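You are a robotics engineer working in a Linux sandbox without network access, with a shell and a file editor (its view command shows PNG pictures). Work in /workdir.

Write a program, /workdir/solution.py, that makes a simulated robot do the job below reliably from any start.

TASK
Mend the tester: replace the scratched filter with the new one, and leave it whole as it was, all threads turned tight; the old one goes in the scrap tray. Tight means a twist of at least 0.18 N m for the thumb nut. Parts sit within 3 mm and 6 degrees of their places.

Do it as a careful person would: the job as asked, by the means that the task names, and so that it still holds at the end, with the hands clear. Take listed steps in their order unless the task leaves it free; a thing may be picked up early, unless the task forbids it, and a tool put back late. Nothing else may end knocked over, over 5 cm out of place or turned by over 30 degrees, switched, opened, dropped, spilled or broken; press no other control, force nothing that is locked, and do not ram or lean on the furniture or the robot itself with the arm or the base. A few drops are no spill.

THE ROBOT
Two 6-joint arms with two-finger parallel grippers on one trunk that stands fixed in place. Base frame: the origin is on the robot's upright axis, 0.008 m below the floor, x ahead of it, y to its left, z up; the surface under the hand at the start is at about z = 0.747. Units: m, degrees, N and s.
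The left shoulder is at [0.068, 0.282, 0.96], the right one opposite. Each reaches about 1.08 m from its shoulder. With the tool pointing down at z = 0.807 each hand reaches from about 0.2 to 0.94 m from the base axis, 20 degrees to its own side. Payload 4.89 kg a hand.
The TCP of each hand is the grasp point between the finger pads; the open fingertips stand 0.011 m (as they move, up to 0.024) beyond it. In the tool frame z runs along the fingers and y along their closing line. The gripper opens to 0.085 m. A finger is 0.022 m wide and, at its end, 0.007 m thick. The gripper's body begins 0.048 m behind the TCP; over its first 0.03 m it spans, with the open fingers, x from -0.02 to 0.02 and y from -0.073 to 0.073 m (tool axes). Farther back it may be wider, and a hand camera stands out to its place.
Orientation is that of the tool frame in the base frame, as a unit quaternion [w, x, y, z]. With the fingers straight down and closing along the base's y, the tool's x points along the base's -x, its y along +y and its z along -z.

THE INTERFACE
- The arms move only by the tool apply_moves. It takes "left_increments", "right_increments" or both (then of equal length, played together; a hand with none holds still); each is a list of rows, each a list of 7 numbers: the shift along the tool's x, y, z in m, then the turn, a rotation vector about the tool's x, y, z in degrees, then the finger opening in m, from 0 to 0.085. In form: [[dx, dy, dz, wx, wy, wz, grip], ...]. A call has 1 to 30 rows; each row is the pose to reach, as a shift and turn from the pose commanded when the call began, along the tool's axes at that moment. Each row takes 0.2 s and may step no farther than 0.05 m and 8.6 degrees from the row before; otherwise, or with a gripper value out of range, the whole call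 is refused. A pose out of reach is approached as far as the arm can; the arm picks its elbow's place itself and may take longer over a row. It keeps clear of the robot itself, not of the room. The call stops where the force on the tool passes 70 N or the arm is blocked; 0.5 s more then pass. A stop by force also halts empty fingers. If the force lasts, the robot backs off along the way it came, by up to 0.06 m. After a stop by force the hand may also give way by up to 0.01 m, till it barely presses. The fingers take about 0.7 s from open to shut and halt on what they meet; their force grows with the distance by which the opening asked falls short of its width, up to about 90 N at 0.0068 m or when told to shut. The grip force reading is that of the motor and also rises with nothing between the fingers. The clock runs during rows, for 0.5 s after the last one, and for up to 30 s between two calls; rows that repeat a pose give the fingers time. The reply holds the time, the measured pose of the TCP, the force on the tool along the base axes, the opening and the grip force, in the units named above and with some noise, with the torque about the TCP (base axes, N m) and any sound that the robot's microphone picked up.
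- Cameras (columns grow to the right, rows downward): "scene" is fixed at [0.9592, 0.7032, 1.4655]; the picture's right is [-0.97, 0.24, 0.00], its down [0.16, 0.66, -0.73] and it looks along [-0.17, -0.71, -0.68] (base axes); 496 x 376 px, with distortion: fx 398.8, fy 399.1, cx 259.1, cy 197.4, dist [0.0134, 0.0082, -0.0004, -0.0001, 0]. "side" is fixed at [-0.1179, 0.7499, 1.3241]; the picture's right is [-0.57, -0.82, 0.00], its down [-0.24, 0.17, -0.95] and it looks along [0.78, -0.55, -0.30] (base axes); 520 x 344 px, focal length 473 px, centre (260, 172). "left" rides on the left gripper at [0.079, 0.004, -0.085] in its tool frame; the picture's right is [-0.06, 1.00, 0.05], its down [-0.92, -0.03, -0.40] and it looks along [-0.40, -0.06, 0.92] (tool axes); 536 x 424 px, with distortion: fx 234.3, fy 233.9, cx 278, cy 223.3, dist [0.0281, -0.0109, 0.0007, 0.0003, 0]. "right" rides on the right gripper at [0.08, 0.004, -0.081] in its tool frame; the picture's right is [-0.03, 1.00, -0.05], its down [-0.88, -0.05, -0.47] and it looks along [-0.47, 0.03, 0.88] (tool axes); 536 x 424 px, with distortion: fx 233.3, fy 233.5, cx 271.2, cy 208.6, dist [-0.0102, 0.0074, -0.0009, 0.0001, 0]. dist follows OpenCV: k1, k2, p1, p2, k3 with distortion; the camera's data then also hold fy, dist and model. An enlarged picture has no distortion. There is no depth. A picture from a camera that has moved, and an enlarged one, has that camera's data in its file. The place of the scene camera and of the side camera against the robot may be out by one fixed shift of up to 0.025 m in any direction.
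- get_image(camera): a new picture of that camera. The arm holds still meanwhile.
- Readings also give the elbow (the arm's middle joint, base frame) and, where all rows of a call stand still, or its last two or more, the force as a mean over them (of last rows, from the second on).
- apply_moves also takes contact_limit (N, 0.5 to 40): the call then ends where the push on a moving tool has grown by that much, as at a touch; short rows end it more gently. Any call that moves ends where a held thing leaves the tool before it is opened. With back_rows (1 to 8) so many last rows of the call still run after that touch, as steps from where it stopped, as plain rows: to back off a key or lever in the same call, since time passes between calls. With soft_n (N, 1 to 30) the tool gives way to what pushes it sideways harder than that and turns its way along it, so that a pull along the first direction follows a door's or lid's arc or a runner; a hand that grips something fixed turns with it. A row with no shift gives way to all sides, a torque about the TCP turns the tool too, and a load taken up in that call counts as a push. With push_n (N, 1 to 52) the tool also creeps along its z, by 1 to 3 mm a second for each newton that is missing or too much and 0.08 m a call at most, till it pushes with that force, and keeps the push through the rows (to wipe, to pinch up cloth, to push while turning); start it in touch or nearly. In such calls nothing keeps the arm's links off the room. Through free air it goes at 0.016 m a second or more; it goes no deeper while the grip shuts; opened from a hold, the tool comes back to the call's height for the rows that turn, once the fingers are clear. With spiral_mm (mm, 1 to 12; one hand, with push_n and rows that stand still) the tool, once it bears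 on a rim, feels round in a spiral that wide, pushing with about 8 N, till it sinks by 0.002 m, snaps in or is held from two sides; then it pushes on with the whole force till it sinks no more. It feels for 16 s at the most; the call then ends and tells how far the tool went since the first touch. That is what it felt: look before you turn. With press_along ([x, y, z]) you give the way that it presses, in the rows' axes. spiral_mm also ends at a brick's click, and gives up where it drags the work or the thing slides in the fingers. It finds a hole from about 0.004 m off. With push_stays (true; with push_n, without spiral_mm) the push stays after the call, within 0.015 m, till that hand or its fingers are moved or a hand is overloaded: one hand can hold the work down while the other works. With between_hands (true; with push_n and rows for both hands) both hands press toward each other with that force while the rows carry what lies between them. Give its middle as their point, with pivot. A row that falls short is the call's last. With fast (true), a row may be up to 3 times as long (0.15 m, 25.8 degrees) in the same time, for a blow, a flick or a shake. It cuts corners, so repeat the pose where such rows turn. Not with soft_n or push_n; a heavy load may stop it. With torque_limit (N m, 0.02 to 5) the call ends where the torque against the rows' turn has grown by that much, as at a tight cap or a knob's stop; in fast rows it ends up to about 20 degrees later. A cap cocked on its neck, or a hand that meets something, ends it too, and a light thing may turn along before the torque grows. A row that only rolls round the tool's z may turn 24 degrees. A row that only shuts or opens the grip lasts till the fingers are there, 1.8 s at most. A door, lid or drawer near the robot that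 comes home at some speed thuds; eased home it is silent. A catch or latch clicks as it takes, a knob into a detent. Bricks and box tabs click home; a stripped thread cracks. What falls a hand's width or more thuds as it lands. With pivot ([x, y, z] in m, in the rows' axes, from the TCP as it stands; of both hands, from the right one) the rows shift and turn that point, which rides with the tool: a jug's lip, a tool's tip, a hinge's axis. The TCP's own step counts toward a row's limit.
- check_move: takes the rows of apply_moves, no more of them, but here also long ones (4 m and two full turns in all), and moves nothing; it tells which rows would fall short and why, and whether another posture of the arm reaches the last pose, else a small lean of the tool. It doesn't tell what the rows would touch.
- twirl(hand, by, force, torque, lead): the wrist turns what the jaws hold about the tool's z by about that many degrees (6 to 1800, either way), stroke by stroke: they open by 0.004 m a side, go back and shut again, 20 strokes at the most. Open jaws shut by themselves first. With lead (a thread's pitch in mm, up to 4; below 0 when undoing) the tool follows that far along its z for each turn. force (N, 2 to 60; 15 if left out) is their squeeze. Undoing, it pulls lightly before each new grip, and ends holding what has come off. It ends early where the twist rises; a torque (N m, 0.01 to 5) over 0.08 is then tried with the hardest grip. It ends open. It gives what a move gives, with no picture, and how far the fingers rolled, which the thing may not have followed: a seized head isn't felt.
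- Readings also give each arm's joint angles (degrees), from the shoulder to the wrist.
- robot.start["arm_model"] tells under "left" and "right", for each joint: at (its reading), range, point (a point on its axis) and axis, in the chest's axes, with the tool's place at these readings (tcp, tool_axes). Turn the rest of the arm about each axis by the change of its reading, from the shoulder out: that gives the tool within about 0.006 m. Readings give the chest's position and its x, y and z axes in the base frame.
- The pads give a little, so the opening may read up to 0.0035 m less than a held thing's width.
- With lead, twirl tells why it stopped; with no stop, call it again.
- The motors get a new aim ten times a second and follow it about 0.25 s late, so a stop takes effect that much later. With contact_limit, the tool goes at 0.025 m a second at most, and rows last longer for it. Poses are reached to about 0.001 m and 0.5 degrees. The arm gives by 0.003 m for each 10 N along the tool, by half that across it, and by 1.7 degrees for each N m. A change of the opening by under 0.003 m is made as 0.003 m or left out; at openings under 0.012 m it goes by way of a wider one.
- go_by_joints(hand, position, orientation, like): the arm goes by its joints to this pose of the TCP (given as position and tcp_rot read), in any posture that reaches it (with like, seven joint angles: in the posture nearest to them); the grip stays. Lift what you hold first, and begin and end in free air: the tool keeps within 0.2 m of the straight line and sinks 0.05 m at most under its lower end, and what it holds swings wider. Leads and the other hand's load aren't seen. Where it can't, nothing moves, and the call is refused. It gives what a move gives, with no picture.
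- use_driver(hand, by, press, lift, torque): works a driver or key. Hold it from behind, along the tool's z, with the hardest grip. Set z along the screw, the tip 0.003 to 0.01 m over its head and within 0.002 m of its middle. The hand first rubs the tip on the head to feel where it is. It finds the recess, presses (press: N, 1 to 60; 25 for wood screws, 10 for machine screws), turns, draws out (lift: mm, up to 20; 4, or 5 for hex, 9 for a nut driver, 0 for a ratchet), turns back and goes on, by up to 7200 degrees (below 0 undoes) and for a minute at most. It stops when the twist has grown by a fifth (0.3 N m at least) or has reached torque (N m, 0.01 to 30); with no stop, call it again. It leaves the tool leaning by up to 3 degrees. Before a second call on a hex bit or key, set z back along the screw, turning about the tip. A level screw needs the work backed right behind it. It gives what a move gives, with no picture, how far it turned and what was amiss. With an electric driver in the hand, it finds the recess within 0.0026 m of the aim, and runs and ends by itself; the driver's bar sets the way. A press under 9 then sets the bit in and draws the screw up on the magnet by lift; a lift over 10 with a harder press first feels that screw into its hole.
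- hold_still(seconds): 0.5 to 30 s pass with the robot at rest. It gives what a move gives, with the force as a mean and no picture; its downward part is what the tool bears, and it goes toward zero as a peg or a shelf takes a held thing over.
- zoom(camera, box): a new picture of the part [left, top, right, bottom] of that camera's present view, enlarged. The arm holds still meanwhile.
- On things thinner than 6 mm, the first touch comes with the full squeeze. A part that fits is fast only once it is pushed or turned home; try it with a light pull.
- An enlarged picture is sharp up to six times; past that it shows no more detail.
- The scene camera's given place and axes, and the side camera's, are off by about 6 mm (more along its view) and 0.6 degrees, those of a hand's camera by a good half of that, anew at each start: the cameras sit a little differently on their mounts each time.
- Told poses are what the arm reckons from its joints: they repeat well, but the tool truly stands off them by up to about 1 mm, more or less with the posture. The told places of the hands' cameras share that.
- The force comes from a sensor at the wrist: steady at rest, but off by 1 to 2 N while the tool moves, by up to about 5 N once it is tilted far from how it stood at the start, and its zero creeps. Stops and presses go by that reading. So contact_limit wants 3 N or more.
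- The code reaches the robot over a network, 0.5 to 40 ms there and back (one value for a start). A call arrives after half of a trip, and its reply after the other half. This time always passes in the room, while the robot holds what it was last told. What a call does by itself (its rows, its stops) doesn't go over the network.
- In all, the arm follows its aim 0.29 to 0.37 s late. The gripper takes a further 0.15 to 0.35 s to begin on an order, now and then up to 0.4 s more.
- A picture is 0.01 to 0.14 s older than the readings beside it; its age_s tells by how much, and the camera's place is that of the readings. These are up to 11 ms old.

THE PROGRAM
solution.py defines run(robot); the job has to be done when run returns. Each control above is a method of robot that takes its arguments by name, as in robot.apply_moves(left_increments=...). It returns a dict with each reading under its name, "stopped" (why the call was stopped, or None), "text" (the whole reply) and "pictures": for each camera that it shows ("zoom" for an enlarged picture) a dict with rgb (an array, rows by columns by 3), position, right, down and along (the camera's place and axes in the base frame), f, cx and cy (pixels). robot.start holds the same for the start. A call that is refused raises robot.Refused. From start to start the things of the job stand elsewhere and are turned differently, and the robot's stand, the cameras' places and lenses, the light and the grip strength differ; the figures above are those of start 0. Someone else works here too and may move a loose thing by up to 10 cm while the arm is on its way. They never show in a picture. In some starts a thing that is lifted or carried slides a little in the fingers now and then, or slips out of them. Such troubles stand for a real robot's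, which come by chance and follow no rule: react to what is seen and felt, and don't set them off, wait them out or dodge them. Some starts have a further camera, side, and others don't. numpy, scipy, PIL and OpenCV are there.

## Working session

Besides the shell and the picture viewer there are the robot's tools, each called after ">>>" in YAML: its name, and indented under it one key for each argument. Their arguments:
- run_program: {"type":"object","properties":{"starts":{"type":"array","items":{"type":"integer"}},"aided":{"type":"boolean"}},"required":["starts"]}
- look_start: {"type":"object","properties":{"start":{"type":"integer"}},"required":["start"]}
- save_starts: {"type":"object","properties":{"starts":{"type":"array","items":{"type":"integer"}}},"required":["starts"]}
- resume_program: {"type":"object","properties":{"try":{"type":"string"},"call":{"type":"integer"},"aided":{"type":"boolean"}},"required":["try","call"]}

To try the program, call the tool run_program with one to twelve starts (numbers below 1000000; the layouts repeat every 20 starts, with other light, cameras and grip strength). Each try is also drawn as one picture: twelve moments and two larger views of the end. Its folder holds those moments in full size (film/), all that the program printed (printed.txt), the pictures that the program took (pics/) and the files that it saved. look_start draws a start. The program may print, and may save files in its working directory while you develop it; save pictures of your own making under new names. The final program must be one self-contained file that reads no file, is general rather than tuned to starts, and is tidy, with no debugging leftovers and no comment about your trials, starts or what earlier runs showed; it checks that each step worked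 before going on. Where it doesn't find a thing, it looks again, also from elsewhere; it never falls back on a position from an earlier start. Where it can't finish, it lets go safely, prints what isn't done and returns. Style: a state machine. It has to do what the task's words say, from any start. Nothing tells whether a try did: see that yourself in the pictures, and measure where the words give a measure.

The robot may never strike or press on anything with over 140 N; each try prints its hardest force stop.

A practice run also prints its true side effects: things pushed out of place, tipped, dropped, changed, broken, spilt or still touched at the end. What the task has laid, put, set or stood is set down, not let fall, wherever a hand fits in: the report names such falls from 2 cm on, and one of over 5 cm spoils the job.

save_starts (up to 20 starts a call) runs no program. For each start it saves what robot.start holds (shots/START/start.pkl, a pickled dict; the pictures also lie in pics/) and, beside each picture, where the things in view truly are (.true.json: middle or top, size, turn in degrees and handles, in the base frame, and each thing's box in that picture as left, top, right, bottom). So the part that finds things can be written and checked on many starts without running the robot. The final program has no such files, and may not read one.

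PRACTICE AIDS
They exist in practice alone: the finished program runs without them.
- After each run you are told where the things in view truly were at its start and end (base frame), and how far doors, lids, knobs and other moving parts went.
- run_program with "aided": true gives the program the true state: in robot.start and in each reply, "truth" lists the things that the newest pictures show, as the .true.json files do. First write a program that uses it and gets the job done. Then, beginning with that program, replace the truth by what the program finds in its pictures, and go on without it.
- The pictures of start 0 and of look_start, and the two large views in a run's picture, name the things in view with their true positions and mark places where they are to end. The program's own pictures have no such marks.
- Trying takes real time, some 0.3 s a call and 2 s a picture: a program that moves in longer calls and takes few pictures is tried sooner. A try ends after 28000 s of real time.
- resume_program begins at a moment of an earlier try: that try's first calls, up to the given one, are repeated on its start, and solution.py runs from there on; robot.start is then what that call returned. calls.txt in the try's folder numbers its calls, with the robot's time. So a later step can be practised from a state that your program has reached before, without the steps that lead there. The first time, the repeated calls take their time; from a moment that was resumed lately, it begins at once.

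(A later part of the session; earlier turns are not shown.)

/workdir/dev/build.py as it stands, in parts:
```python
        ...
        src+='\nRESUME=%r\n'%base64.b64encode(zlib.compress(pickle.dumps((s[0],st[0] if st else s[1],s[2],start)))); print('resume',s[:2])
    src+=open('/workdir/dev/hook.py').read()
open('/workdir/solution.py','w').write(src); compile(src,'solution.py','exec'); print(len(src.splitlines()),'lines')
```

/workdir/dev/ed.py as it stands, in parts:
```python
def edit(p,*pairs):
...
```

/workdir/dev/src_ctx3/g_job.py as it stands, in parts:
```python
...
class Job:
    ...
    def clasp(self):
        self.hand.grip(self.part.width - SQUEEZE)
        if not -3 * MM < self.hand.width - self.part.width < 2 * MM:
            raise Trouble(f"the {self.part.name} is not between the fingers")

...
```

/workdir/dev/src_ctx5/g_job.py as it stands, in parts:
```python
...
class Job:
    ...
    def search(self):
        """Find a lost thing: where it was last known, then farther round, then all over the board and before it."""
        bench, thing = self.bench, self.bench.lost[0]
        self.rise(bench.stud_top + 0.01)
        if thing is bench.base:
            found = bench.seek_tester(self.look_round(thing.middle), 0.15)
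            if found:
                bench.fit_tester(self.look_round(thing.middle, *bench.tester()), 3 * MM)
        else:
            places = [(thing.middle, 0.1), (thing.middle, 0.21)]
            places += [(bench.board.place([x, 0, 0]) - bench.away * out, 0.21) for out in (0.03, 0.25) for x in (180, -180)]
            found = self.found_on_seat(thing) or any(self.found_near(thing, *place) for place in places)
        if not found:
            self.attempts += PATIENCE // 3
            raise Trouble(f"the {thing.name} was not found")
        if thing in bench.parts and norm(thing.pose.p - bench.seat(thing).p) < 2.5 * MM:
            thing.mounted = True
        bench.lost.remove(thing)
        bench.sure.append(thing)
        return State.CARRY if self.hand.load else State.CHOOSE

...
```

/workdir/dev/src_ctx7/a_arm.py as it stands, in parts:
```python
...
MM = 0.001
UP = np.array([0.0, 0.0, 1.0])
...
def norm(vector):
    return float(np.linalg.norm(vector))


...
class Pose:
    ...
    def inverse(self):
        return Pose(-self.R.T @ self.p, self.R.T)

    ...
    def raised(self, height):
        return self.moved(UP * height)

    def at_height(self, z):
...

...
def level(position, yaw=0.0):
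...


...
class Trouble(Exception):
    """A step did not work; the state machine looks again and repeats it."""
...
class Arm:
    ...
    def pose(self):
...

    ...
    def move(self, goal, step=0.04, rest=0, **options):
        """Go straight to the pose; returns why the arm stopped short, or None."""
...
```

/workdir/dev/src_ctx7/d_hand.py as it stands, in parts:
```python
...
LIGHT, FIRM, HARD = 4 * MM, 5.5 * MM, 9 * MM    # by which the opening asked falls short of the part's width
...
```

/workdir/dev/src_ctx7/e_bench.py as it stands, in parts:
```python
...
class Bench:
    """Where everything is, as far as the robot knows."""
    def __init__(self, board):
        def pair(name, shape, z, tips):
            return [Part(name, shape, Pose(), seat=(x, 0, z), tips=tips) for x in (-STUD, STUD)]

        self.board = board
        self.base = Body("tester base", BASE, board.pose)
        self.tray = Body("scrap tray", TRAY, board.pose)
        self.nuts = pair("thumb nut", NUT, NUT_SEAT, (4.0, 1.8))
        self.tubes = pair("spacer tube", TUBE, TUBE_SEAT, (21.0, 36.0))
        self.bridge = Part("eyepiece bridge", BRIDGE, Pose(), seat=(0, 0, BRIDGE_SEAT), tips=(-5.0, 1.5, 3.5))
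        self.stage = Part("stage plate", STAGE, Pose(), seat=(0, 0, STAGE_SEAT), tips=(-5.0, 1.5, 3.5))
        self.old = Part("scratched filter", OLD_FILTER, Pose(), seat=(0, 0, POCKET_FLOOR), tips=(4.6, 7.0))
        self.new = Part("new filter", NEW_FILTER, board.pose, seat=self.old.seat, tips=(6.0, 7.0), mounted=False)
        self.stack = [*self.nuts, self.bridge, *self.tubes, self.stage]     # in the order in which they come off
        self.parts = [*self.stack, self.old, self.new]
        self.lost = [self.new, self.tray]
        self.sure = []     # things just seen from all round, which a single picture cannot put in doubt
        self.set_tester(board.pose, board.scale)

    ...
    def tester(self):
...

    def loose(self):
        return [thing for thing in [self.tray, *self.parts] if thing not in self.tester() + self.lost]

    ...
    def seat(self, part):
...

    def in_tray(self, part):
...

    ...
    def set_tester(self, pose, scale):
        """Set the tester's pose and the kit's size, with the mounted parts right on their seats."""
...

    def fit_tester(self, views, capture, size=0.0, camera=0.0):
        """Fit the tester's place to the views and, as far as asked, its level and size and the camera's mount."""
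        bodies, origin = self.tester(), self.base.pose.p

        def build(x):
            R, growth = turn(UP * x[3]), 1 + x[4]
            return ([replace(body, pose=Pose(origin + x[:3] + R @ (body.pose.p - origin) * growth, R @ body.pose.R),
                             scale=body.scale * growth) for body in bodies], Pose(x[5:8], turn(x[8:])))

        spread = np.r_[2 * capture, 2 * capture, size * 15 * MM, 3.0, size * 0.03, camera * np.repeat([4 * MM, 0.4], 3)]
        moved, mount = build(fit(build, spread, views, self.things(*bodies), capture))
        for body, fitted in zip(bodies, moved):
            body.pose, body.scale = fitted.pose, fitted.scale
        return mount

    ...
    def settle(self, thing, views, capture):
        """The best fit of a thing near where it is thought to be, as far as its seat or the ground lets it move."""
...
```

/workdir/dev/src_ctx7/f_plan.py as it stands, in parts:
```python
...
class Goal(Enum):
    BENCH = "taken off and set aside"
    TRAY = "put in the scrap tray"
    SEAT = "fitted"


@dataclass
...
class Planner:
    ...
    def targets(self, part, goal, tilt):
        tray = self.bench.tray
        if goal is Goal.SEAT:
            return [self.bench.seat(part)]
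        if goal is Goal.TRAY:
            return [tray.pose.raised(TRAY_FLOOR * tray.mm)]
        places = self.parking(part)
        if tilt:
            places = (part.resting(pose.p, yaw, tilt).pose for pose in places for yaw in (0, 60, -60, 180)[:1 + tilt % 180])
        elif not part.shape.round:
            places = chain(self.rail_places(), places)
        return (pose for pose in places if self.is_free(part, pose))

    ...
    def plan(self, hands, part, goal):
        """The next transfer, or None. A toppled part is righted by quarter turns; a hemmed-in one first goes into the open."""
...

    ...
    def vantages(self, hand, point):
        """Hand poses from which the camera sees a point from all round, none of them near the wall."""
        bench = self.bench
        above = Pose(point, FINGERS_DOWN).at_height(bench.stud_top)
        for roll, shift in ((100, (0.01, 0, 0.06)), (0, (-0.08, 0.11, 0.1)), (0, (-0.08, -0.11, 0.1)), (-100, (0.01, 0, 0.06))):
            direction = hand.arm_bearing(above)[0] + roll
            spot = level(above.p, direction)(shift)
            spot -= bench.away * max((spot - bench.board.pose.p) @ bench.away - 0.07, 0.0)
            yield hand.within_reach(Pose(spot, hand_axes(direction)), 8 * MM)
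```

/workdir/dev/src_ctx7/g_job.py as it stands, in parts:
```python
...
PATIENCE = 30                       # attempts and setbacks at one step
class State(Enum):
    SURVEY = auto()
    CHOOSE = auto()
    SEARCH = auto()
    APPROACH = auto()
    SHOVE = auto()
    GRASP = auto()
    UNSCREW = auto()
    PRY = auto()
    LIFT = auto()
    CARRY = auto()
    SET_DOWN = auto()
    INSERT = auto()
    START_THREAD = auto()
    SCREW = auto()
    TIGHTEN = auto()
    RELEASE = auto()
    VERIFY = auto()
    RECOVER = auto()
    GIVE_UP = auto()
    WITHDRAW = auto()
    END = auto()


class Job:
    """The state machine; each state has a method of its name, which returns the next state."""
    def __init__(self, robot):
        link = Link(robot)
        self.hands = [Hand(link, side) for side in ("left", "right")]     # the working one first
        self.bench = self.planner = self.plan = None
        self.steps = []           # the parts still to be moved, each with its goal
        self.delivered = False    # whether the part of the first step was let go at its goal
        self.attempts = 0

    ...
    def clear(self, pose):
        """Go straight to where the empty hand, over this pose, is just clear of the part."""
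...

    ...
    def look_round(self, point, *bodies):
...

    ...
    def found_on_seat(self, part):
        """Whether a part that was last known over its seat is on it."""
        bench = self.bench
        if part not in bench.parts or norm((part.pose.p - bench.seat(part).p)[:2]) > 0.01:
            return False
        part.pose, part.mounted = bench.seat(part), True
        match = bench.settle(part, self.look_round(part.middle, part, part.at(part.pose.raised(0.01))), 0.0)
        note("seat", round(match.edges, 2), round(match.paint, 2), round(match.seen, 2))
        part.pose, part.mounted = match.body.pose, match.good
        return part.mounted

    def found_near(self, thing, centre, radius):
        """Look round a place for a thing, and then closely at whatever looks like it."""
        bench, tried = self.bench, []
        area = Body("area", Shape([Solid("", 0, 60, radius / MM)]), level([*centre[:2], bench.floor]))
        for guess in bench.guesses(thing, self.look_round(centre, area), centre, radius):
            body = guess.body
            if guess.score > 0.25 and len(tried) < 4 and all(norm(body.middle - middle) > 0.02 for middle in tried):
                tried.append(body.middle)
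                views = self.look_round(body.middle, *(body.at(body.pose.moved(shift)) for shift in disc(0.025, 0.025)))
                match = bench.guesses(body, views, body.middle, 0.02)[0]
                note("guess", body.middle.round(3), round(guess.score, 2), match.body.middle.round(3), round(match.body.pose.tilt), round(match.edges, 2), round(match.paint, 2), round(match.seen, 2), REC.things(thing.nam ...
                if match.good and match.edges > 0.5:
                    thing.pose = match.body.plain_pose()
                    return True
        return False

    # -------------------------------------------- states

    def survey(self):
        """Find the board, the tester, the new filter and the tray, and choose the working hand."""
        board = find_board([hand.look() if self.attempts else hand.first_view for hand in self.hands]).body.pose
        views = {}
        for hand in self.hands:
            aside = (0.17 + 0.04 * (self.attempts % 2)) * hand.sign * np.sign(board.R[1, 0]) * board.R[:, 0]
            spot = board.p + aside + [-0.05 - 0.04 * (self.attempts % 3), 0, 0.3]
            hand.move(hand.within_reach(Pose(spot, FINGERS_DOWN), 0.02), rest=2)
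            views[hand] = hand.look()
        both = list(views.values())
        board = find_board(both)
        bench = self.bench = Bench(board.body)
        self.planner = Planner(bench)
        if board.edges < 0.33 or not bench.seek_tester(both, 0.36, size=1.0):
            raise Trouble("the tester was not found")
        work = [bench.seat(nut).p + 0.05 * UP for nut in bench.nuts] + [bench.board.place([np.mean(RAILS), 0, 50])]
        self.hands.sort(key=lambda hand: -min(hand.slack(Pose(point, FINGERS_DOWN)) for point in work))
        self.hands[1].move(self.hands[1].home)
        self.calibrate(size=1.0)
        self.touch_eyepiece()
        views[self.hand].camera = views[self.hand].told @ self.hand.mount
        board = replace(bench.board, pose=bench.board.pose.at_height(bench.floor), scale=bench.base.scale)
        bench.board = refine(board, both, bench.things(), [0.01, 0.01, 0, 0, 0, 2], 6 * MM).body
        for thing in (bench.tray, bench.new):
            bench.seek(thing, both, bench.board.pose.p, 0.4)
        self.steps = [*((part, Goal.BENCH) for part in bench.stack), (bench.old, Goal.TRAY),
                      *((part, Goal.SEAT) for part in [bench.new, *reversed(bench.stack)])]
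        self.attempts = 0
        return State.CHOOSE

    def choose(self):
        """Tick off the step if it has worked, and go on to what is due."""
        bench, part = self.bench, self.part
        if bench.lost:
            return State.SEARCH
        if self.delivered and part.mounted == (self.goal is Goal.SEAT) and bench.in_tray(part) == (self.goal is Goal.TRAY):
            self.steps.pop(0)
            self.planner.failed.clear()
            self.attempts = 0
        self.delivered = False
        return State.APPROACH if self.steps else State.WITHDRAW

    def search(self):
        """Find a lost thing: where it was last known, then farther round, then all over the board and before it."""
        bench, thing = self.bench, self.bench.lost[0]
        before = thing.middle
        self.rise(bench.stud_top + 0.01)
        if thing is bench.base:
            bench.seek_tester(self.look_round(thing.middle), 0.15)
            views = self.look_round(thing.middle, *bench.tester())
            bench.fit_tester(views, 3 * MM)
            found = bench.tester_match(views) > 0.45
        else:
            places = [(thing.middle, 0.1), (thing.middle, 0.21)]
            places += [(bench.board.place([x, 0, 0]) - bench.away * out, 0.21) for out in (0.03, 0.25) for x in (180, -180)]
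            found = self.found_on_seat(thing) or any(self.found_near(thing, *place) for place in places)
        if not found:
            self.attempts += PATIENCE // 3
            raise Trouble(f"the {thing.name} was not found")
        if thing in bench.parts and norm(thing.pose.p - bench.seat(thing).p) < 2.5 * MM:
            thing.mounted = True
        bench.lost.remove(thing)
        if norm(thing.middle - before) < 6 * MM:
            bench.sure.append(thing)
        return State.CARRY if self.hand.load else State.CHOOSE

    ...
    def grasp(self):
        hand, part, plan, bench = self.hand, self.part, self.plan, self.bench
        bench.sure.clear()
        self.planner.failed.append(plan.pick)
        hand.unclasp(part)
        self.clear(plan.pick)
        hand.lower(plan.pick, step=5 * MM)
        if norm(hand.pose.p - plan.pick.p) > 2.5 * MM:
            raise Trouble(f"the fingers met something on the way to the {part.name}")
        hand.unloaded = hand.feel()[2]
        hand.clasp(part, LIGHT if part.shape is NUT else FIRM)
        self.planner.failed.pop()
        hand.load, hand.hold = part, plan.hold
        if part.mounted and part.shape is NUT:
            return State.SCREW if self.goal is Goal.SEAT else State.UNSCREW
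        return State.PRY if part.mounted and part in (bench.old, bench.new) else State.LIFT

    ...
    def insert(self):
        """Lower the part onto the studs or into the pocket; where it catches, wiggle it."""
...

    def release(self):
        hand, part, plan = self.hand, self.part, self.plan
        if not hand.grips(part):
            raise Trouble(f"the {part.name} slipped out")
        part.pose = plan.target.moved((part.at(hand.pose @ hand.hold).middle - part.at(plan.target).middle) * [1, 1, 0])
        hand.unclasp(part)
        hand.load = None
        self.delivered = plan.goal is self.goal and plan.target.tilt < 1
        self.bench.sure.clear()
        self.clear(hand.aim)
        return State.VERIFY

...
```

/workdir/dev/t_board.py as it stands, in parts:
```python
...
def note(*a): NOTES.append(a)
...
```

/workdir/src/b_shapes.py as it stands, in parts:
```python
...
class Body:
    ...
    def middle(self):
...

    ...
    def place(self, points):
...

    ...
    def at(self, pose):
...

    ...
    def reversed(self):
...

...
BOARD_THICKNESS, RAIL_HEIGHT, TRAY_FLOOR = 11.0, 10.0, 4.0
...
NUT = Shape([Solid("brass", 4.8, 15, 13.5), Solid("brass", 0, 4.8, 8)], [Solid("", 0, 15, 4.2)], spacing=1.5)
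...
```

```bash
cd /workdir && python - <<'EOF'
import sys; sys.path.insert(0,'/workdir/dev')
from ed import edit
edit('src/e_bench.py',
('''        self.sure = []     # things just seen from all round, which a single picture cannot put in doubt
''','''        self.hidden = []           # lost things that were not found, perhaps because the present part lies on them
        self.sure = []             # things just seen from all round, which a single picture cannot put in doubt
        self.stand = board.pose    # where the tester stood before the work
'''),
('''if thing not in self.tester() + self.lost]''','''if thing not in self.tester() + self.lost + self.hidden]'''),
('''    def fit_tester(self, views''','''    def has_crept(self):
        """Whether the work has shifted the tester; a long way is someone else's doing."""
        studs = np.array([part.seat for part in self.nuts]) * self.base.mm
        return 2.5 * MM < np.linalg.norm(self.base.pose(studs) - self.stand(studs), axis=1).max() < 0.045

    def fit_tester(self, views'''))
edit('src/f_plan.py',
('''    SEAT = "fitted"
''','''    SEAT = "fitted"
    STAND = "brought back, with the whole tester, to where it stood"
'''),
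('''        if goal is Goal.SEAT:
            return [self.bench.seat(part)]''','''        if goal in (Goal.SEAT, Goal.STAND):
            return [self.bench.seat(part)]'''),
('''[tray.pose.raised(TRAY_FLOOR * tray.mm)]''','''[level(tray.place(UP * TRAY_FLOOR), tray.pose.yaw)]'''))
edit('src/g_job.py',
('''    TIGHTEN = auto()
''','''    TIGHTEN = auto()
    STRAIGHTEN = auto()
'''),
(('''        """Whether a part that was last known over its seat is on it."""''','''    def found_near'''),
'''        """Whether a part that was last known near its seat is on it."""
        bench, last = self.bench, part.pose
        if part not in bench.parts or norm((last.p - bench.seat(part).p)[:2]) > 0.06:
            return False
        seated = part.at(bench.seat(part))
        views = self.look_round(seated.middle, seated, seated.at(seated.pose.raised(0.01)))
        part.pose, part.mounted = seated.pose, True
        match = bench.settle(part, views, 0.0)
        note("seat", round(match.edges, 2), round(match.paint, 2), round(match.seen, 2))
        part.pose, part.mounted = match.body.pose if match.good else last, match.good
        return part.mounted

'''),
('''    # -------------------------------------------- states
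''','''    def step_has_worked(self):
        bench, part, goal = self.bench, self.part, self.goal
        if goal is Goal.STAND:
            return not bench.has_crept() or self.attempts > 2
        return self.delivered and part.mounted == (goal is Goal.SEAT) and bench.in_tray(part) == (goal is Goal.TRAY)

    # -------------------------------------------- states
'''),
('''        self.steps = [*((part, Goal.BENCH) for part in bench.stack), (bench.old, Goal.TRAY),
                      *((part, Goal.SEAT) for part in [bench.new, *reversed(bench.stack)])]
        self.attempts = 0
''','''        self.steps = [*((part, Goal.BENCH) for part in bench.stack), (bench.old, Goal.TRAY),
                      *((part, Goal.SEAT) for part in [bench.new, *reversed(bench.stack)]), (bench.bridge, Goal.STAND)]
        bench.stand, self.attempts = bench.base.pose, 0
'''),
(('''        bench, part = self.bench, self.part
        if bench.lost:
            return State.SEARCH
        if self.delivered''','''        self.delivered = False
        return State.APPROACH'''),'''        bench = self.bench
        while self.steps and not bench.lost and self.step_has_worked():
            self.steps.pop(0)
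            self.planner.failed.clear()
            self.attempts, self.delivered = 0, False
            bench.lost, bench.hidden = bench.hidden, []
        if self.steps and bench.lost:
            return State.SEARCH
'''),
(('''        if not found:
            self.attempts += PATIENCE // 3''','''        return State.CARRY if self.hand.load'''),
'''        if found:
            if thing in bench.parts and norm(thing.pose.p - bench.seat(thing).p) < 2.5 * MM:
                thing.mounted = True
            if norm(thing.middle - before) < 6 * MM:
                bench.sure.append(thing)
        elif thing in bench.parts and thing is not self.part and not self.part.mounted:
            bench.hidden.append(thing)
        else:
            self.attempts += PATIENCE // 3
            raise Trouble(f"the {thing.name} was not found")
        bench.lost.remove(thing)
'''),
('''        if part.mounted and part.shape is NUT:
            return State.SCREW''','''        if self.goal is Goal.STAND:
            return State.STRAIGHTEN
        if part.mounted and part.shape is NUT:
            return State.SCREW'''),
('''    def release(self):
''','''    def straighten(self):
        """Take the tester's weight by its bridge and slide it back to where it stood."""
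        hand, bench, pick = self.hand, self.bench, self.hand.aim
        base = pick.inverse() @ bench.base.pose
        hand.clasp(self.part, HARD)
        hand.move(pick.raised(3.5 * MM), rest=1)
        hand.move((bench.stand @ base.inverse()).raised(3.5 * MM), step=1.5 * MM, rest=2, contact_limit=8.0)
        hand.move(hand.aim.at_height(pick.p[2]), step=1.5 * MM, rest=1)
        moved = hand.pose @ base
        bench.set_tester(level(moved.at_height(bench.floor).p, moved.yaw), bench.base.scale)
        self.plan.target = self.part.pose
        return State.RELEASE

    def release(self):
'''))
EOF
cat > dev/exp9.py <<'EOF'
# the survey sees neither tray nor new filter: the search has to find them; ends there
Bench.seek=lambda *a: None
def _approach(self):
    for t in (self.bench.tray,self.bench.new): print(t.name,t.middle.round(3),round(t.pose.tilt,1),REC.n)
    return State.END
Job.approach=_approach
EOF
python dev/build.py exp=dev/exp9.py
```

```text
2051 lines
```

>>> run_program:
  starts: [130,161,162,163,164,166,168,169,172,173,175,180]
  aided: true

```text
start 130: the program ran to its end; ended at 134 s after 49 calls; force stops 0; side effects: none; picture: runs/030_start130/film.png
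truly, at the start (base frame, m): tester base middle [0.82, -0.011, 0.806], turned -105.0 degrees; new filter middle [0.783, -0.187, 0.75], turned -109.0 degrees; stage plate middle [0.82, -0.011, 0.792], turned -105.0 degrees; eyepiece bridge middle [0.82, -0.011, 0.858], turned -105.0 degrees; spacer tube middle [0.835, 0.045, 0.822], turned -105.0 degrees; spacer tube middle [0.805, -0.068, 0.822], turned -105.0 degrees; thumb nut middle [0.835, 0.045, 0.864], turned 131.0 degrees; thumb nut middle [0.805, -0.068, 0.864], turned 127.0 degrees; scratched filter middle [0.82, -0.011, 0.781], turned -105.0 degrees; scrap top [0.736, -0.282, 0.748], turned 127.0 degrees; scrap tray middle [0.736, -0.282, 0.755], turned 127.0 degrees; teal cloth middle [0.656, -0.571, 0.757], its own corners [[0.659, -0.528, 0.738], [0.576, -0.522, 0.752], [0.641, -0.518, 0.787], [0.788, -0.601, 0.734]], 18% lying open
truly, at the end (base frame, m): tester base middle [0.82, -0.011, 0.806], turned -105.0 degrees; new filter middle [0.783, -0.187, 0.75], turned -109.0 degrees; stage plate middle [0.82, -0.011, 0.792], turned -105.0 degrees; eyepiece bridge middle [0.82, -0.011, 0.858], turned -105.0 degrees; spacer tube middle [0.835, 0.045, 0.822], turned -105.0 degrees; spacer tube middle [0.805, -0.068, 0.822], turned -105.0 degrees; thumb nut middle [0.835, 0.045, 0.864], turned 131.0 degrees; thumb nut middle [0.805, -0.068, 0.864], turned 127.0 degrees; scratched filter middle [0.82, -0.011, 0.781], turned -105.0 degrees; scrap top [0.736, -0.282, 0.748], turned 127.0 degrees; scrap tray middle [0.736, -0.282, 0.755], turned 127.0 degrees; work board middle [0.781, -0.02, 0.746], turned -103.0 degrees; teal cloth middle [0.656, -0.571, 0.757], its own corners [[0.659, -0.528, 0.738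], [0.576, -0.522, 0.752], [0.641, -0.518, 0.787], [0.788, -0.601, 0.734]], 18% lying open; leaflet middle [1.034, -0.095, 0.866], turned -101.0 degrees
scrap tray [ 0.737 -0.281  0.755] 0.0 49
new filter [ 0.82  -0.011  0.78 ] 0.0 49

start 161: the program ran to its end; ended at 135 s after 49 calls; force stops 0; side effects: none; picture: runs/030_start161/film.png
truly, at the start (base frame, m): tester base middle [0.84, 0.081, 0.806], turned -57.0 degrees; new filter middle [0.968, 0.123, 0.752], turned -131.0 degrees; stage plate middle [0.84, 0.081, 0.792], turned -57.0 degrees; eyepiece bridge middle [0.84, 0.081, 0.856], turned -57.0 degrees; spacer tube middle [0.809, 0.128, 0.822], turned -57.0 degrees; spacer tube middle [0.87, 0.035, 0.822], turned -57.0 degrees; thumb nut middle [0.809, 0.128, 0.863], turned 116.0 degrees; thumb nut middle [0.87, 0.035, 0.862], turned 75.0 degrees; scratched filter middle [0.84, 0.081, 0.782], turned -57.0 degrees; scrap top [1.004, -0.15, 0.751], turned -32.0 degrees; yellow t-shirt middle [0.613, 0.489, 0.768], its own corners (two of the hem, then the upper outer ends) [[0.568, 0.554, 0.738], [0.612, 0.497, 0.738], [0.554, 0.396, 0.738], [0.65, 0.576, 0.738]], the middle of its top edge [0.637, 0.405, 0.742], 21% lying open
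truly, at the end (base frame, m): tester base middle [0.84, 0.081, 0.806], turned -57.0 degrees; new filter middle [0.968, 0.123, 0.752], turned -131.0 degrees; stage plate middle [0.84, 0.081, 0.792], turned -57.0 degrees; eyepiece bridge middle [0.84, 0.081, 0.856], turned -57.0 degrees; spacer tube middle [0.809, 0.128, 0.822], turned -57.0 degrees; spacer tube middle [0.87, 0.035, 0.822], turned -57.0 degrees; thumb nut middle [0.809, 0.128, 0.863], turned 116.0 degrees; thumb nut middle [0.87, 0.035, 0.862], turned 75.0 degrees; scratched filter middle [0.84, 0.081, 0.782], turned -57.0 degrees; scrap top [1.004, -0.15, 0.751], turned -32.0 degrees; work board middle [0.872, 0.077, 0.748], turned -54.0 degrees; scrap tray middle [1.004, -0.15, 0.758], turned -32.0 degrees; leaflet middle [1.126, 0.194, 0.869], turned -58.0 degrees
scrap tray [ 1.004 -0.149  0.757] 1.3 49
new filter [0.839 0.081 0.782] 0.0 49

start 162: the program ran to its end; ended at 975 s after 243 calls; force stops 0; side effects: none; picture: runs/030_start162/film.png
truly, at the start (base frame, m): tester base middle [0.64, -0.255, 0.815], turned -103.0 degrees; new filter middle [0.818, -0.251, 0.758], turned 127.0 degrees; stage plate middle [0.64, -0.255, 0.8], turned -103.0 degrees; eyepiece bridge middle [0.64, -0.255, 0.868], turned -103.0 degrees; spacer tube middle [0.654, -0.198, 0.831], turned -103.0 degrees; spacer tube middle [0.627, -0.312, 0.831], turned -103.0 degrees; thumb nut middle [0.654, -0.198, 0.875], turned 106.0 degrees; thumb nut middle [0.627, -0.312, 0.876], turned -21.0 degrees; scratched filter middle [0.64, -0.255, 0.789], turned -103.0 degrees; scrap top [0.651, -0.421, 0.756], turned 113.0 degrees; teal cloth middle [0.588, -0.69, 0.765], its own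 corners [[0.592, -0.647, 0.746], [0.51, -0.638, 0.76], [0.575, -0.636, 0.795], [0.718, -0.725, 0.742]], 18% lying open; scrap tray middle [0.651, -0.421, 0.763], turned 113.0 degrees
truly, at the end (base frame, m): tester base middle [0.64, -0.255, 0.815], turned -103.0 degrees; new filter middle [0.818, -0.251, 0.758], turned 127.0 degrees; stage plate middle [0.64, -0.255, 0.8], turned -103.0 degrees; eyepiece bridge middle [0.64, -0.255, 0.868], turned -103.0 degrees; spacer tube middle [0.654, -0.198, 0.831], turned -103.0 degrees; spacer tube middle [0.627, -0.312, 0.831], turned -103.0 degrees; thumb nut middle [0.654, -0.198, 0.875], turned 106.0 degrees; thumb nut middle [0.627, -0.312, 0.876], turned -21.0 degrees; scratched filter middle [0.64, -0.255, 0.789], turned -103.0 degrees; scrap top [0.651, -0.421, 0.756], turned 113.0 degrees; scrap tray middle [0.651, -0.421, 0.763], turned 113.0 degrees
search: the new filter was not found
search: the new filter was not found
search: the new filter was not found
Not done: the thumb nut was not taken off and set aside.
Not done: the thumb nut was not taken off and set aside.
Not done: the eyepiece bridge was not taken off and set aside.
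Not done: the spacer tube was not taken off and set aside.
Not done: the spacer tube was not taken off and set aside.
Not done: the stage plate was not taken off and set aside.
Not done: the scratched filter was not put in the scrap tray.
Not done: the new filter was not fitted.
Not done: the stage plate was not fitted.
Not done: the spacer tube was not fitted.
Not done: the spacer tube was not fitted.
Not done: the eyepiece bridge was not fitted.
Not done: the thumb nut was not fitted.
Not done: the thumb nut was not fitted.
Not done: the eyepiece bridge was not brought back, with the whole tester, to where it stood.

start 163: the program ran to its end; ended at 168 s after 57 calls; force stops 0; side effects: none; picture: runs/030_start163/film.png
truly, at the start (base frame, m): tester base middle [0.694, -0.093, 0.808], turned -108.0 degrees; new filter middle [0.708, -0.242, 0.753], turned -136.0 degrees; stage plate middle [0.694, -0.093, 0.794], turned -108.0 degrees; eyepiece bridge middle [0.694, -0.093, 0.858], turned -108.0 degrees; spacer tube middle [0.711, -0.04, 0.823], turned -108.0 degrees; spacer tube middle [0.676, -0.147, 0.823], turned -108.0 degrees; thumb nut middle [0.711, -0.04, 0.864], turned 18.0 degrees; thumb nut middle [0.676, -0.147, 0.864], turned 85.0 degrees; scratched filter middle [0.694, -0.093, 0.783], turned -108.0 degrees; scrap top [0.694, -0.381, 0.752], turned -72.0 degrees; scrap tray middle [0.694, -0.381, 0.759], turned -72.0 degrees
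truly, at the end (base frame, m): tester base middle [0.694, -0.093, 0.808], turned -108.0 degrees; new filter middle [0.708, -0.242, 0.753], turned -136.0 degrees; stage plate middle [0.694, -0.093, 0.794], turned -108.0 degrees; eyepiece bridge middle [0.694, -0.093, 0.858], turned -108.0 degrees; spacer tube middle [0.711, -0.04, 0.823], turned -108.0 degrees; spacer tube middle [0.676, -0.147, 0.823], turned -108.0 degrees; thumb nut middle [0.711, -0.04, 0.864], turned 18.0 degrees; thumb nut middle [0.676, -0.147, 0.864], turned 85.0 degrees; scratched filter middle [0.694, -0.093, 0.783], turned -108.0 degrees; scrap top [0.694, -0.381, 0.752], turned -72.0 degrees; scrap tray middle [0.694, -0.381, 0.759], turned -72.0 degrees; teal cloth middle [0.68, -0.56, 0.761], its own corners [[0.677, -0.517, 0.742], [0.594, -0.523, 0.756], [0.658, -0.51, 0.791], [0.815, -0.571, 0.738]], 18% lying open; work board middle [0.708, -0.109, 0.749], turned -95.0 degrees; leaflet middle [0.965, -0.051, 0.87], turned -94.0 degrees
scrap tray [ 0.694 -0.381  0.759] 0.0 57
new filter [ 0.693 -0.093  0.784] 0.0 57

start 164: the program ran to its end; ended at 173 s after 58 calls; force stops 0; side effects: none; picture: runs/030_start164/film.png
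truly, at the start (base frame, m): tester base middle [0.733, 0.089, 0.805], turned -92.0 degrees; new filter middle [0.694, -0.062, 0.749], turned -136.0 degrees; stage plate middle [0.733, 0.089, 0.79], turned -92.0 degrees; eyepiece bridge middle [0.733, 0.089, 0.857], turned -92.0 degrees; spacer tube middle [0.736, 0.147, 0.821], turned -92.0 degrees; spacer tube middle [0.731, 0.031, 0.821], turned -92.0 degrees; thumb nut middle [0.736, 0.147, 0.862], turned -92.0 degrees; thumb nut middle [0.731, 0.031, 0.862], turned -92.0 degrees; scratched filter middle [0.733, 0.089, 0.78], turned -92.0 degrees; scrap top [0.749, -0.195, 0.747], turned -101.0 degrees; work board middle [0.688, 0.017, 0.744], turned -84.0 degrees; scrap tray middle [0.749, -0.195, 0.754], turned -101.0 degrees; yellow t-shirt middle [0.683, 0.567, 0.764], its own corners (two of the hem, then the upper outer ends) [[0.68, 0.646, 0.734], [0.687, 0.574, 0.734], [0.585, 0.519, 0.733], [0.761, 0.621, 0.733]], the middle of its top edge [0.66, 0.483, 0.737], 21% lying open
truly, at the end (base frame, m): tester base middle [0.733, 0.089, 0.805], turned -92.0 degrees; new filter middle [0.694, -0.062, 0.749], turned -136.0 degrees; stage plate middle [0.733, 0.089, 0.79], turned -92.0 degrees; eyepiece bridge middle [0.733, 0.089, 0.857], turned -92.0 degrees; spacer tube middle [0.736, 0.147, 0.821], turned -92.0 degrees; spacer tube middle [0.731, 0.031, 0.821], turned -92.0 degrees; thumb nut middle [0.736, 0.147, 0.862], turned -92.0 degrees; thumb nut middle [0.731, 0.031, 0.862], turned -92.0 degrees; scratched filter middle [0.733, 0.089, 0.78], turned -92.0 degrees; scrap top [0.749, -0.195, 0.747], turned -101.0 degrees; scrap tray middle [0.749, -0.195, 0.754], turned -101.0 degrees;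 work board middle [0.688, 0.017, 0.744], turned -84.0 degrees; leaflet middle [0.963, 0.032, 0.865], turned -91.0 degrees; teal cloth middle [0.662, -0.51, 0.756], its own corners [[0.658, -0.467, 0.737], [0.575, -0.476, 0.751], [0.638, -0.46, 0.786], [0.797, -0.516, 0.733]], 18% lying open
scrap tray [ 0.748 -0.196  0.751] 0.0 58
new filter [ 0.693 -0.063  0.748] 0.0 58

start 166: the program ran to its end; ended at 254 s after 74 calls; force stops 0; side effects: none; picture: runs/030_start166/film.png
truly, at the start (base frame, m): tester base middle [0.705, -0.054, 0.822], turned -82.0 degrees; new filter middle [0.735, -0.257, 0.765], turned -41.0 degrees; stage plate middle [0.705, -0.054, 0.807], turned -82.0 degrees; eyepiece bridge middle [0.705, -0.054, 0.874], turned -82.0 degrees; spacer tube middle [0.697, 0.004, 0.838], turned -82.0 degrees; spacer tube middle [0.713, -0.112, 0.838], turned -82.0 degrees; thumb nut middle [0.697, 0.004, 0.88], turned -82.0 degrees; thumb nut middle [0.713, -0.112, 0.88], turned -82.0 degrees; scratched filter middle [0.705, -0.054, 0.796], turned -82.0 degrees; scrap top [0.662, -0.393, 0.763], turned 123.0 degrees; scrap tray middle [0.662, -0.393, 0.77], turned 123.0 degrees; teal cloth middle [0.577, -0.578, 0.772], its own corners [[0.582, -0.535, 0.754], [0.5, -0.525, 0.767], [0.565, -0.524, 0.802], [0.707, -0.615, 0.75]], 18% lying open; yellow t-shirt middle [0.85, 0.464, 0.78], its own corners (two of the hem, then the upper outer ends) [[0.865, 0.542, 0.75], [0.855, 0.47, 0.75], [0.743, 0.44, 0.75], [0.938, 0.498, 0.75]], the middle of its top edge [0.807, 0.388, 0.754], 21% lying open; work board middle [0.696, -0.12, 0.761], turned -99.0 degrees
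truly, at the end (base frame, m): tester base middle [0.705, -0.054, 0.822], turned -82.0 degrees; new filter middle [0.735, -0.257, 0.765], turned -41.0 degrees; stage plate middle [0.705, -0.054, 0.807], turned -82.0 degrees; eyepiece bridge middle [0.705, -0.054, 0.874], turned -82.0 degrees; spacer tube middle [0.697, 0.004, 0.838], turned -82.0 degrees; spacer tube middle [0.713, -0.112, 0.838], turned -82.0 degrees; thumb nut middle [0.697, 0.004, 0.88], turned -82.0 degrees; thumb nut middle [0.713, -0.112, 0.88], turned -82.0 degrees; scratched filter middle [0.705, -0.054, 0.796], turned -82.0 degrees; scrap top [0.662, -0.393, 0.763], turned 123.0 degrees; scrap tray middle [0.662, -0.393, 0.77], turned 123.0 degrees; teal cloth middle [0.577, -0.578, 0.772], its own corners [[0.582, -0.535, 0.754], [0.5, -0.525, 0.767], [0.565, -0.524, 0.802], [0.707, -0.615, 0.75]], 18% lying open; work board middle [0.696, -0.12, 0.761], turned -99.0 degrees; leaflet middle [0.974, -0.145, 0.881], turned -102.0 degrees
scrap tray [ 0.662 -0.393  0.769] 1.1 74
new filter [ 0.735 -0.258  0.765] 0.0 74

start 168: the program ran to its end; ended at 169 s after 57 calls; force stops 0; side effects: none; picture: runs/030_start168/film.png
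truly, at the start (base frame, m): tester base middle [0.694, 0.046, 0.821], turned -91.0 degrees; new filter middle [0.713, -0.084, 0.765], turned 159.0 degrees; stage plate middle [0.694, 0.046, 0.806], turned -91.0 degrees; eyepiece bridge middle [0.694, 0.046, 0.872], turned -91.0 degrees; spacer tube middle [0.695, 0.103, 0.836], turned -91.0 degrees; spacer tube middle [0.694, -0.01, 0.836], turned -91.0 degrees; thumb nut middle [0.695, 0.103, 0.878], turned 131.0 degrees; thumb nut middle [0.694, -0.01, 0.879], turned 26.0 degrees; scratched filter middle [0.694, 0.046, 0.796], turned -91.0 degrees; scrap top [0.699, -0.229, 0.764], turned -17.0 degrees; scrap tray middle [0.699, -0.229, 0.77], turned -17.0 degrees; work board middle [0.712, 0.037, 0.761], turned -91.0 degrees
truly, at the end (base frame, m): tester base middle [0.694, 0.046, 0.821], turned -91.0 degrees; new filter middle [0.713, -0.084, 0.765], turned 159.0 degrees; stage plate middle [0.694, 0.046, 0.806], turned -91.0 degrees; eyepiece bridge middle [0.695, 0.046, 0.872], turned -91.0 degrees; spacer tube middle [0.695, 0.103, 0.836], turned -91.0 degrees; spacer tube middle [0.694, -0.01, 0.836], turned -91.0 degrees; thumb nut middle [0.695, 0.103, 0.878], turned 131.0 degrees; thumb nut middle [0.694, -0.01, 0.879], turned 26.0 degrees; scratched filter middle [0.694, 0.046, 0.796], turned -91.0 degrees; scrap top [0.699, -0.229, 0.764], turned -17.0 degrees; scrap tray middle [0.699, -0.229, 0.77], turned -17.0 degrees; work board middle [0.712, 0.037, 0.761], turned -91.0 degrees; teal cloth middle [0.673, -0.543, 0.773], its own corners [[0.669, -0.5, 0.754], [0.586, -0.509, 0.768], [0.649, -0.493, 0.803], [0.809, -0.549, 0.75]], 18% lying open; leaflet middle [0.963, 0.028, 0.882],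 turned -92.0 degrees
scrap tray [ 0.699 -0.229  0.769] 1.3 57
new filter [0.693 0.047 0.796] 0.0 57

start 169: the program ran to its end; ended at 137 s after 49 calls; force stops 0; side effects: none; picture: runs/030_start169/film.png
truly, at the start (base frame, m): tester base middle [0.873, 0.096, 0.82], turned -92.0 degrees; new filter middle [0.922, -0.078, 0.765], turned 68.0 degrees; stage plate middle [0.873, 0.096, 0.805], turned -92.0 degrees; eyepiece bridge middle [0.873, 0.096, 0.87], turned -92.0 degrees; spacer tube middle [0.875, 0.152, 0.835], turned -92.0 degrees; spacer tube middle [0.871, 0.04, 0.835], turned -92.0 degrees; thumb nut middle [0.875, 0.152, 0.875], turned 27.0 degrees; thumb nut middle [0.871, 0.04, 0.875], turned -92.0 degrees; scratched filter middle [0.873, 0.096, 0.795], turned -92.0 degrees; scrap top [0.918, -0.169, 0.763], turned -17.0 degrees
truly, at the end (base frame, m): tester base middle [0.873, 0.096, 0.82], turned -92.0 degrees; new filter middle [0.922, -0.078, 0.765], turned 68.0 degrees; stage plate middle [0.873, 0.096, 0.805], turned -92.0 degrees; eyepiece bridge middle [0.873, 0.096, 0.87], turned -92.0 degrees; spacer tube middle [0.875, 0.152, 0.835], turned -92.0 degrees; spacer tube middle [0.871, 0.04, 0.835], turned -92.0 degrees; thumb nut middle [0.875, 0.152, 0.875], turned 27.0 degrees; thumb nut middle [0.871, 0.04, 0.875], turned -92.0 degrees; scratched filter middle [0.873, 0.096, 0.795], turned -92.0 degrees; scrap top [0.918, -0.169, 0.763], turned -17.0 degrees; scrap tray middle [0.918, -0.169, 0.77], turned -17.0 degrees; work board middle [0.863, 0.085, 0.761], turned -80.0 degrees; teal cloth middle [0.91, -0.426, 0.773], its own corners [[0.898, -0.384, 0.754], [0.818, -0.408, 0.768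], [0.877, -0.381, 0.803], [1.044, -0.408, 0.75]], 18% lying open; leaflet middle [1.095, 0.164, 0.882], turned -82.0 degrees
scrap tray [ 0.915 -0.168  0.772] 2.3 49
new filter [0.872 0.095 0.795] 0.0 49

start 172: the program ran to its end; ended at 170 s after 57 calls; force stops 0; side effects: none; picture: runs/030_start172/film.png
truly, at the start (base frame, m): tester base middle [0.727, -0.027, 0.815], turned -105.0 degrees; new filter middle [0.821, -0.142, 0.758], turned -143.0 degrees; stage plate middle [0.727, -0.027, 0.8], turned -105.0 degrees; eyepiece bridge middle [0.727, -0.027, 0.868], turned -105.0 degrees; spacer tube middle [0.742, 0.03, 0.831], turned -105.0 degrees; spacer tube middle [0.711, -0.084, 0.831], turned -105.0 degrees; thumb nut middle [0.742, 0.03, 0.874], turned -146.0 degrees; thumb nut middle [0.711, -0.084, 0.876], turned -154.0 degrees; scratched filter middle [0.727, -0.027, 0.789], turned -105.0 degrees; scrap top [0.688, -0.332, 0.756], turned -23.0 degrees; scrap tray middle [0.688, -0.332, 0.763], turned -23.0 degrees
truly, at the end (base frame, m): tester base middle [0.727, -0.027, 0.815], turned -105.0 degrees; new filter middle [0.821, -0.142, 0.758], turned -143.0 degrees; stage plate middle [0.727, -0.027, 0.8], turned -105.0 degrees; eyepiece bridge middle [0.726, -0.027, 0.868], turned -105.0 degrees; spacer tube middle [0.742, 0.03, 0.831], turned -105.0 degrees; spacer tube middle [0.711, -0.084, 0.831], turned -105.0 degrees; thumb nut middle [0.742, 0.03, 0.874], turned -146.0 degrees; thumb nut middle [0.711, -0.084, 0.876], turned -154.0 degrees; scratched filter middle [0.727, -0.027, 0.789], turned -105.0 degrees; scrap top [0.688, -0.332, 0.756], turned -23.0 degrees; scrap tray middle [0.688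, -0.332, 0.763], turned -23.0 degrees; teal cloth middle [0.617, -0.529, 0.765], its own corners [[0.619, -0.486, 0.746], [0.536, -0.482, 0.76], [0.601, -0.476, 0.795], [0.749, -0.556, 0.742]], 18% lying open; work board middle [0.733, -0.052, 0.754], turned -101.0 degrees; leaflet middle [0.986, -0.102, 0.874], turned -101.0 degrees
scrap tray [ 0.688 -0.332  0.761] 0.0 57
new filter [ 0.726 -0.027  0.789] 0.0 57

start 173: the program ran to its end; ended at 139 s after 49 calls; force stops 0; side effects: none; picture: runs/030_start173/film.png
truly, at the start (base frame, m): tester base middle [0.641, 0.283, 0.819], turned -75.0 degrees; new filter middle [0.676, 0.115, 0.764], turned -76.0 degrees; stage plate middle [0.641, 0.283, 0.805], turned -75.0 degrees; eyepiece bridge middle [0.641, 0.283, 0.87], turned -75.0 degrees; spacer tube middle [0.626, 0.338, 0.834], turned -75.0 degrees; spacer tube middle [0.655, 0.228, 0.834], turned -75.0 degrees; thumb nut middle [0.626, 0.338, 0.876], turned 134.0 degrees; thumb nut middle [0.655, 0.228, 0.875], turned -75.0 degrees; scratched filter middle [0.641, 0.283, 0.794], turned -75.0 degrees; scrap top [0.729, -0.011, 0.762], turned -51.0 degrees; yellow t-shirt middle [0.605, 0.719, 0.78], its own corners (two of the hem, then the upper outer ends) [[0.591, 0.797, 0.749], [0.608, 0.726, 0.749], [0.513, 0.659, 0.749], [0.675, 0.782, 0.749]], the middle of its top edge [0.591, 0.633, 0.753], 21% lying open; work board middle [0.648, 0.236, 0.76], turned -73.0 degrees; scrap tray middle [0.729, -0.011, 0.769], turned -51.0 degrees
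truly, at the end (base frame, m): tester base middle [0.641, 0.283, 0.819], turned -75.0 degrees; new filter middle [0.676, 0.115, 0.764], turned -76.0 degrees; stage plate middle [0.641, 0.283, 0.805], turned -75.0 degrees; eyepiece bridge middle [0.641, 0.283, 0.87], turned -75.0 degrees; spacer tube middle [0.626, 0.338, 0.834], turned -75.0 degrees; spacer tube middle [0.655, 0.228, 0.834], turned -75.0 degrees; thumb nut middle [0.626, 0.338, 0.876], turned 134.0 degrees; thumb nut middle [0.655, 0.228, 0.875], turned -75.0 degrees; scratched filter middle [0.641, 0.283, 0.794], turned -75.0 degrees; scrap top [0.729, -0.011, 0.762], turned -51.0 degrees; scrap tray middle [0.729, -0.011, 0.769], turned -51.0 degrees; work board middle [0.648, 0.236, 0.76], turned -73.0 degrees; leaflet middle [0.947, 0.221, 0.88], turned -84.0 degrees; teal cloth middle [0.714, -0.353, 0.771], its own corners [[0.704, -0.311, 0.753], [0.623, -0.33, 0.766], [0.684, -0.306, 0.801], [0.848, -0.342, 0.749]], 18% lying open
scrap tray [ 0.73  -0.011  0.768] 0.0 49
new filter [0.641 0.283 0.794] 0.0 49

start 175: the program ran to its end; ended at 777 s after 242 calls; force stops 0; side effects: none; picture: runs/030_start175/film.png
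truly, at the start (base frame, m): tester base middle [0.71, 0.039, 0.803], turned -88.0 degrees; new filter middle [0.796, 0.027, 0.747], turned 54.0 degrees; stage plate middle [0.71, 0.039, 0.789], turned -88.0 degrees; eyepiece bridge middle [0.71, 0.04, 0.856], turned -88.0 degrees; spacer tube middle [0.708, 0.098, 0.819], turned -88.0 degrees; spacer tube middle [0.711, -0.018, 0.819], turned -88.0 degrees; thumb nut middle [0.708, 0.097, 0.861], turned 97.0 degrees; thumb nut middle [0.711, -0.019, 0.863], turned 120.0 degrees; scratched filter middle [0.71, 0.039, 0.778], turned -88.0 degrees; scrap top [0.798, -0.217, 0.745], turned -100.0 degrees; leaflet middle [0.986, 0.091, 0.863], turned -86.0 degrees; work board middle [0.698, -0.019, 0.743], turned -86.0 degrees; yellow t-shirt middle [0.715, 0.581, 0.763], its own corners (two of the hem, then the upper outer ends) [[0.711, 0.66, 0.732], [0.719, 0.588, 0.732], [0.617, 0.532, 0.732], [0.792, 0.636, 0.732]], the middle of its top edge [0.692, 0.497, 0.736], 21% lying open
truly, at the end (base frame, m): tester base middle [0.71, 0.039, 0.803], turned -88.0 degrees; new filter middle [0.796, 0.027, 0.747], turned 54.0 degrees; stage plate middle [0.71, 0.039, 0.789], turned -88.0 degrees; eyepiece bridge middle [0.71, 0.04, 0.856], turned -88.0 degrees; spacer tube middle [0.708, 0.098, 0.819], turned -88.0 degrees; spacer tube middle [0.711, -0.018, 0.819], turned -88.0 degrees; thumb nut middle [0.708, 0.097, 0.861], turned 97.0 degrees; thumb nut middle [0.711, -0.019, 0.863], turned 120.0 degrees; scratched filter middle [0.71, 0.039, 0.778], turned -88.0 degrees; scrap top [0.798, -0.217, 0.745], turned -100.0 degrees
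search: the scrap tray was not found
search: the scrap tray was not found
search: the scrap tray was not found
Not done: the thumb nut was not taken off and set aside.
Not done: the thumb nut was not taken off and set aside.
Not done: the eyepiece bridge was not taken off and set aside.
Not done: the spacer tube was not taken off and set aside.
Not done: the spacer tube was not taken off and set aside.
Not done: the stage plate was not taken off and set aside.
Not done: the scratched filter was not put in the scrap tray.
Not done: the new filter was not fitted.
Not done: the stage plate was not fitted.
Not done: the spacer tube was not fitted.
Not done: the spacer tube was not fitted.
Not done: the eyepiece bridge was not fitted.
Not done: the thumb nut was not fitted.
Not done: the thumb nut was not fitted.
Not done: the eyepiece bridge was not brought back, with the whole tester, to where it stood.

start 180: the program ran to its end; ended at 140 s after 49 calls; force stops 0; side effects: none; picture: runs/030_start180/film.png
truly, at the start (base frame, m): tester base middle [0.877, 0.11, 0.818], turned -101.0 degrees; new filter middle [0.983, 0.058, 0.763], turned 33.0 degrees; stage plate middle [0.877, 0.11, 0.804], turned -101.0 degrees; eyepiece bridge middle [0.877, 0.11, 0.869], turned -101.0 degrees; spacer tube middle [0.889, 0.166, 0.833], turned -101.0 degrees; spacer tube middle [0.866, 0.055, 0.833], turned -101.0 degrees; thumb nut middle [0.889, 0.166, 0.874], turned 58.0 degrees; thumb nut middle [0.866, 0.055, 0.874], turned 120.0 degrees; scratched filter middle [0.877, 0.11, 0.794], turned -101.0 degrees; scrap top [0.909, -0.178, 0.762], turned -83.0 degrees
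truly, at the end (base frame, m): tester base middle [0.877, 0.11, 0.818], turned -101.0 degrees; new filter middle [0.983, 0.058, 0.763], turned 33.0 degrees; stage plate middle [0.877, 0.11, 0.804], turned -101.0 degrees; eyepiece bridge middle [0.878, 0.11, 0.869], turned -102.0 degrees; spacer tube middle [0.889, 0.166, 0.833], turned -101.0 degrees; spacer tube middle [0.866, 0.055, 0.833], turned -101.0 degrees; thumb nut middle [0.889, 0.166, 0.874], turned 58.0 degrees; thumb nut middle [0.866, 0.055, 0.874], turned 120.0 degrees; scratched filter middle [0.877, 0.11, 0.794], turned -101.0 degrees; scrap top [0.909, -0.178, 0.762], turned -83.0 degrees; scrap tray middle [0.909, -0.178, 0.768], turned -83.0 degrees; work board middle [0.886, 0.084, 0.759], turned -86.0 degrees; teal cloth middle [0.925, -0.382, 0.771], its own corners [[0.915, -0.34, 0.752], [0.834, -0.36, 0.766], [0.894, -0.336, 0.801], [1.06, -0.371, 0.748]], 18% lying open
scrap tray [ 0.907 -0.176  0.77 ] 3.3 49
new filter [0.877 0.111 0.793] 0.0 49
```

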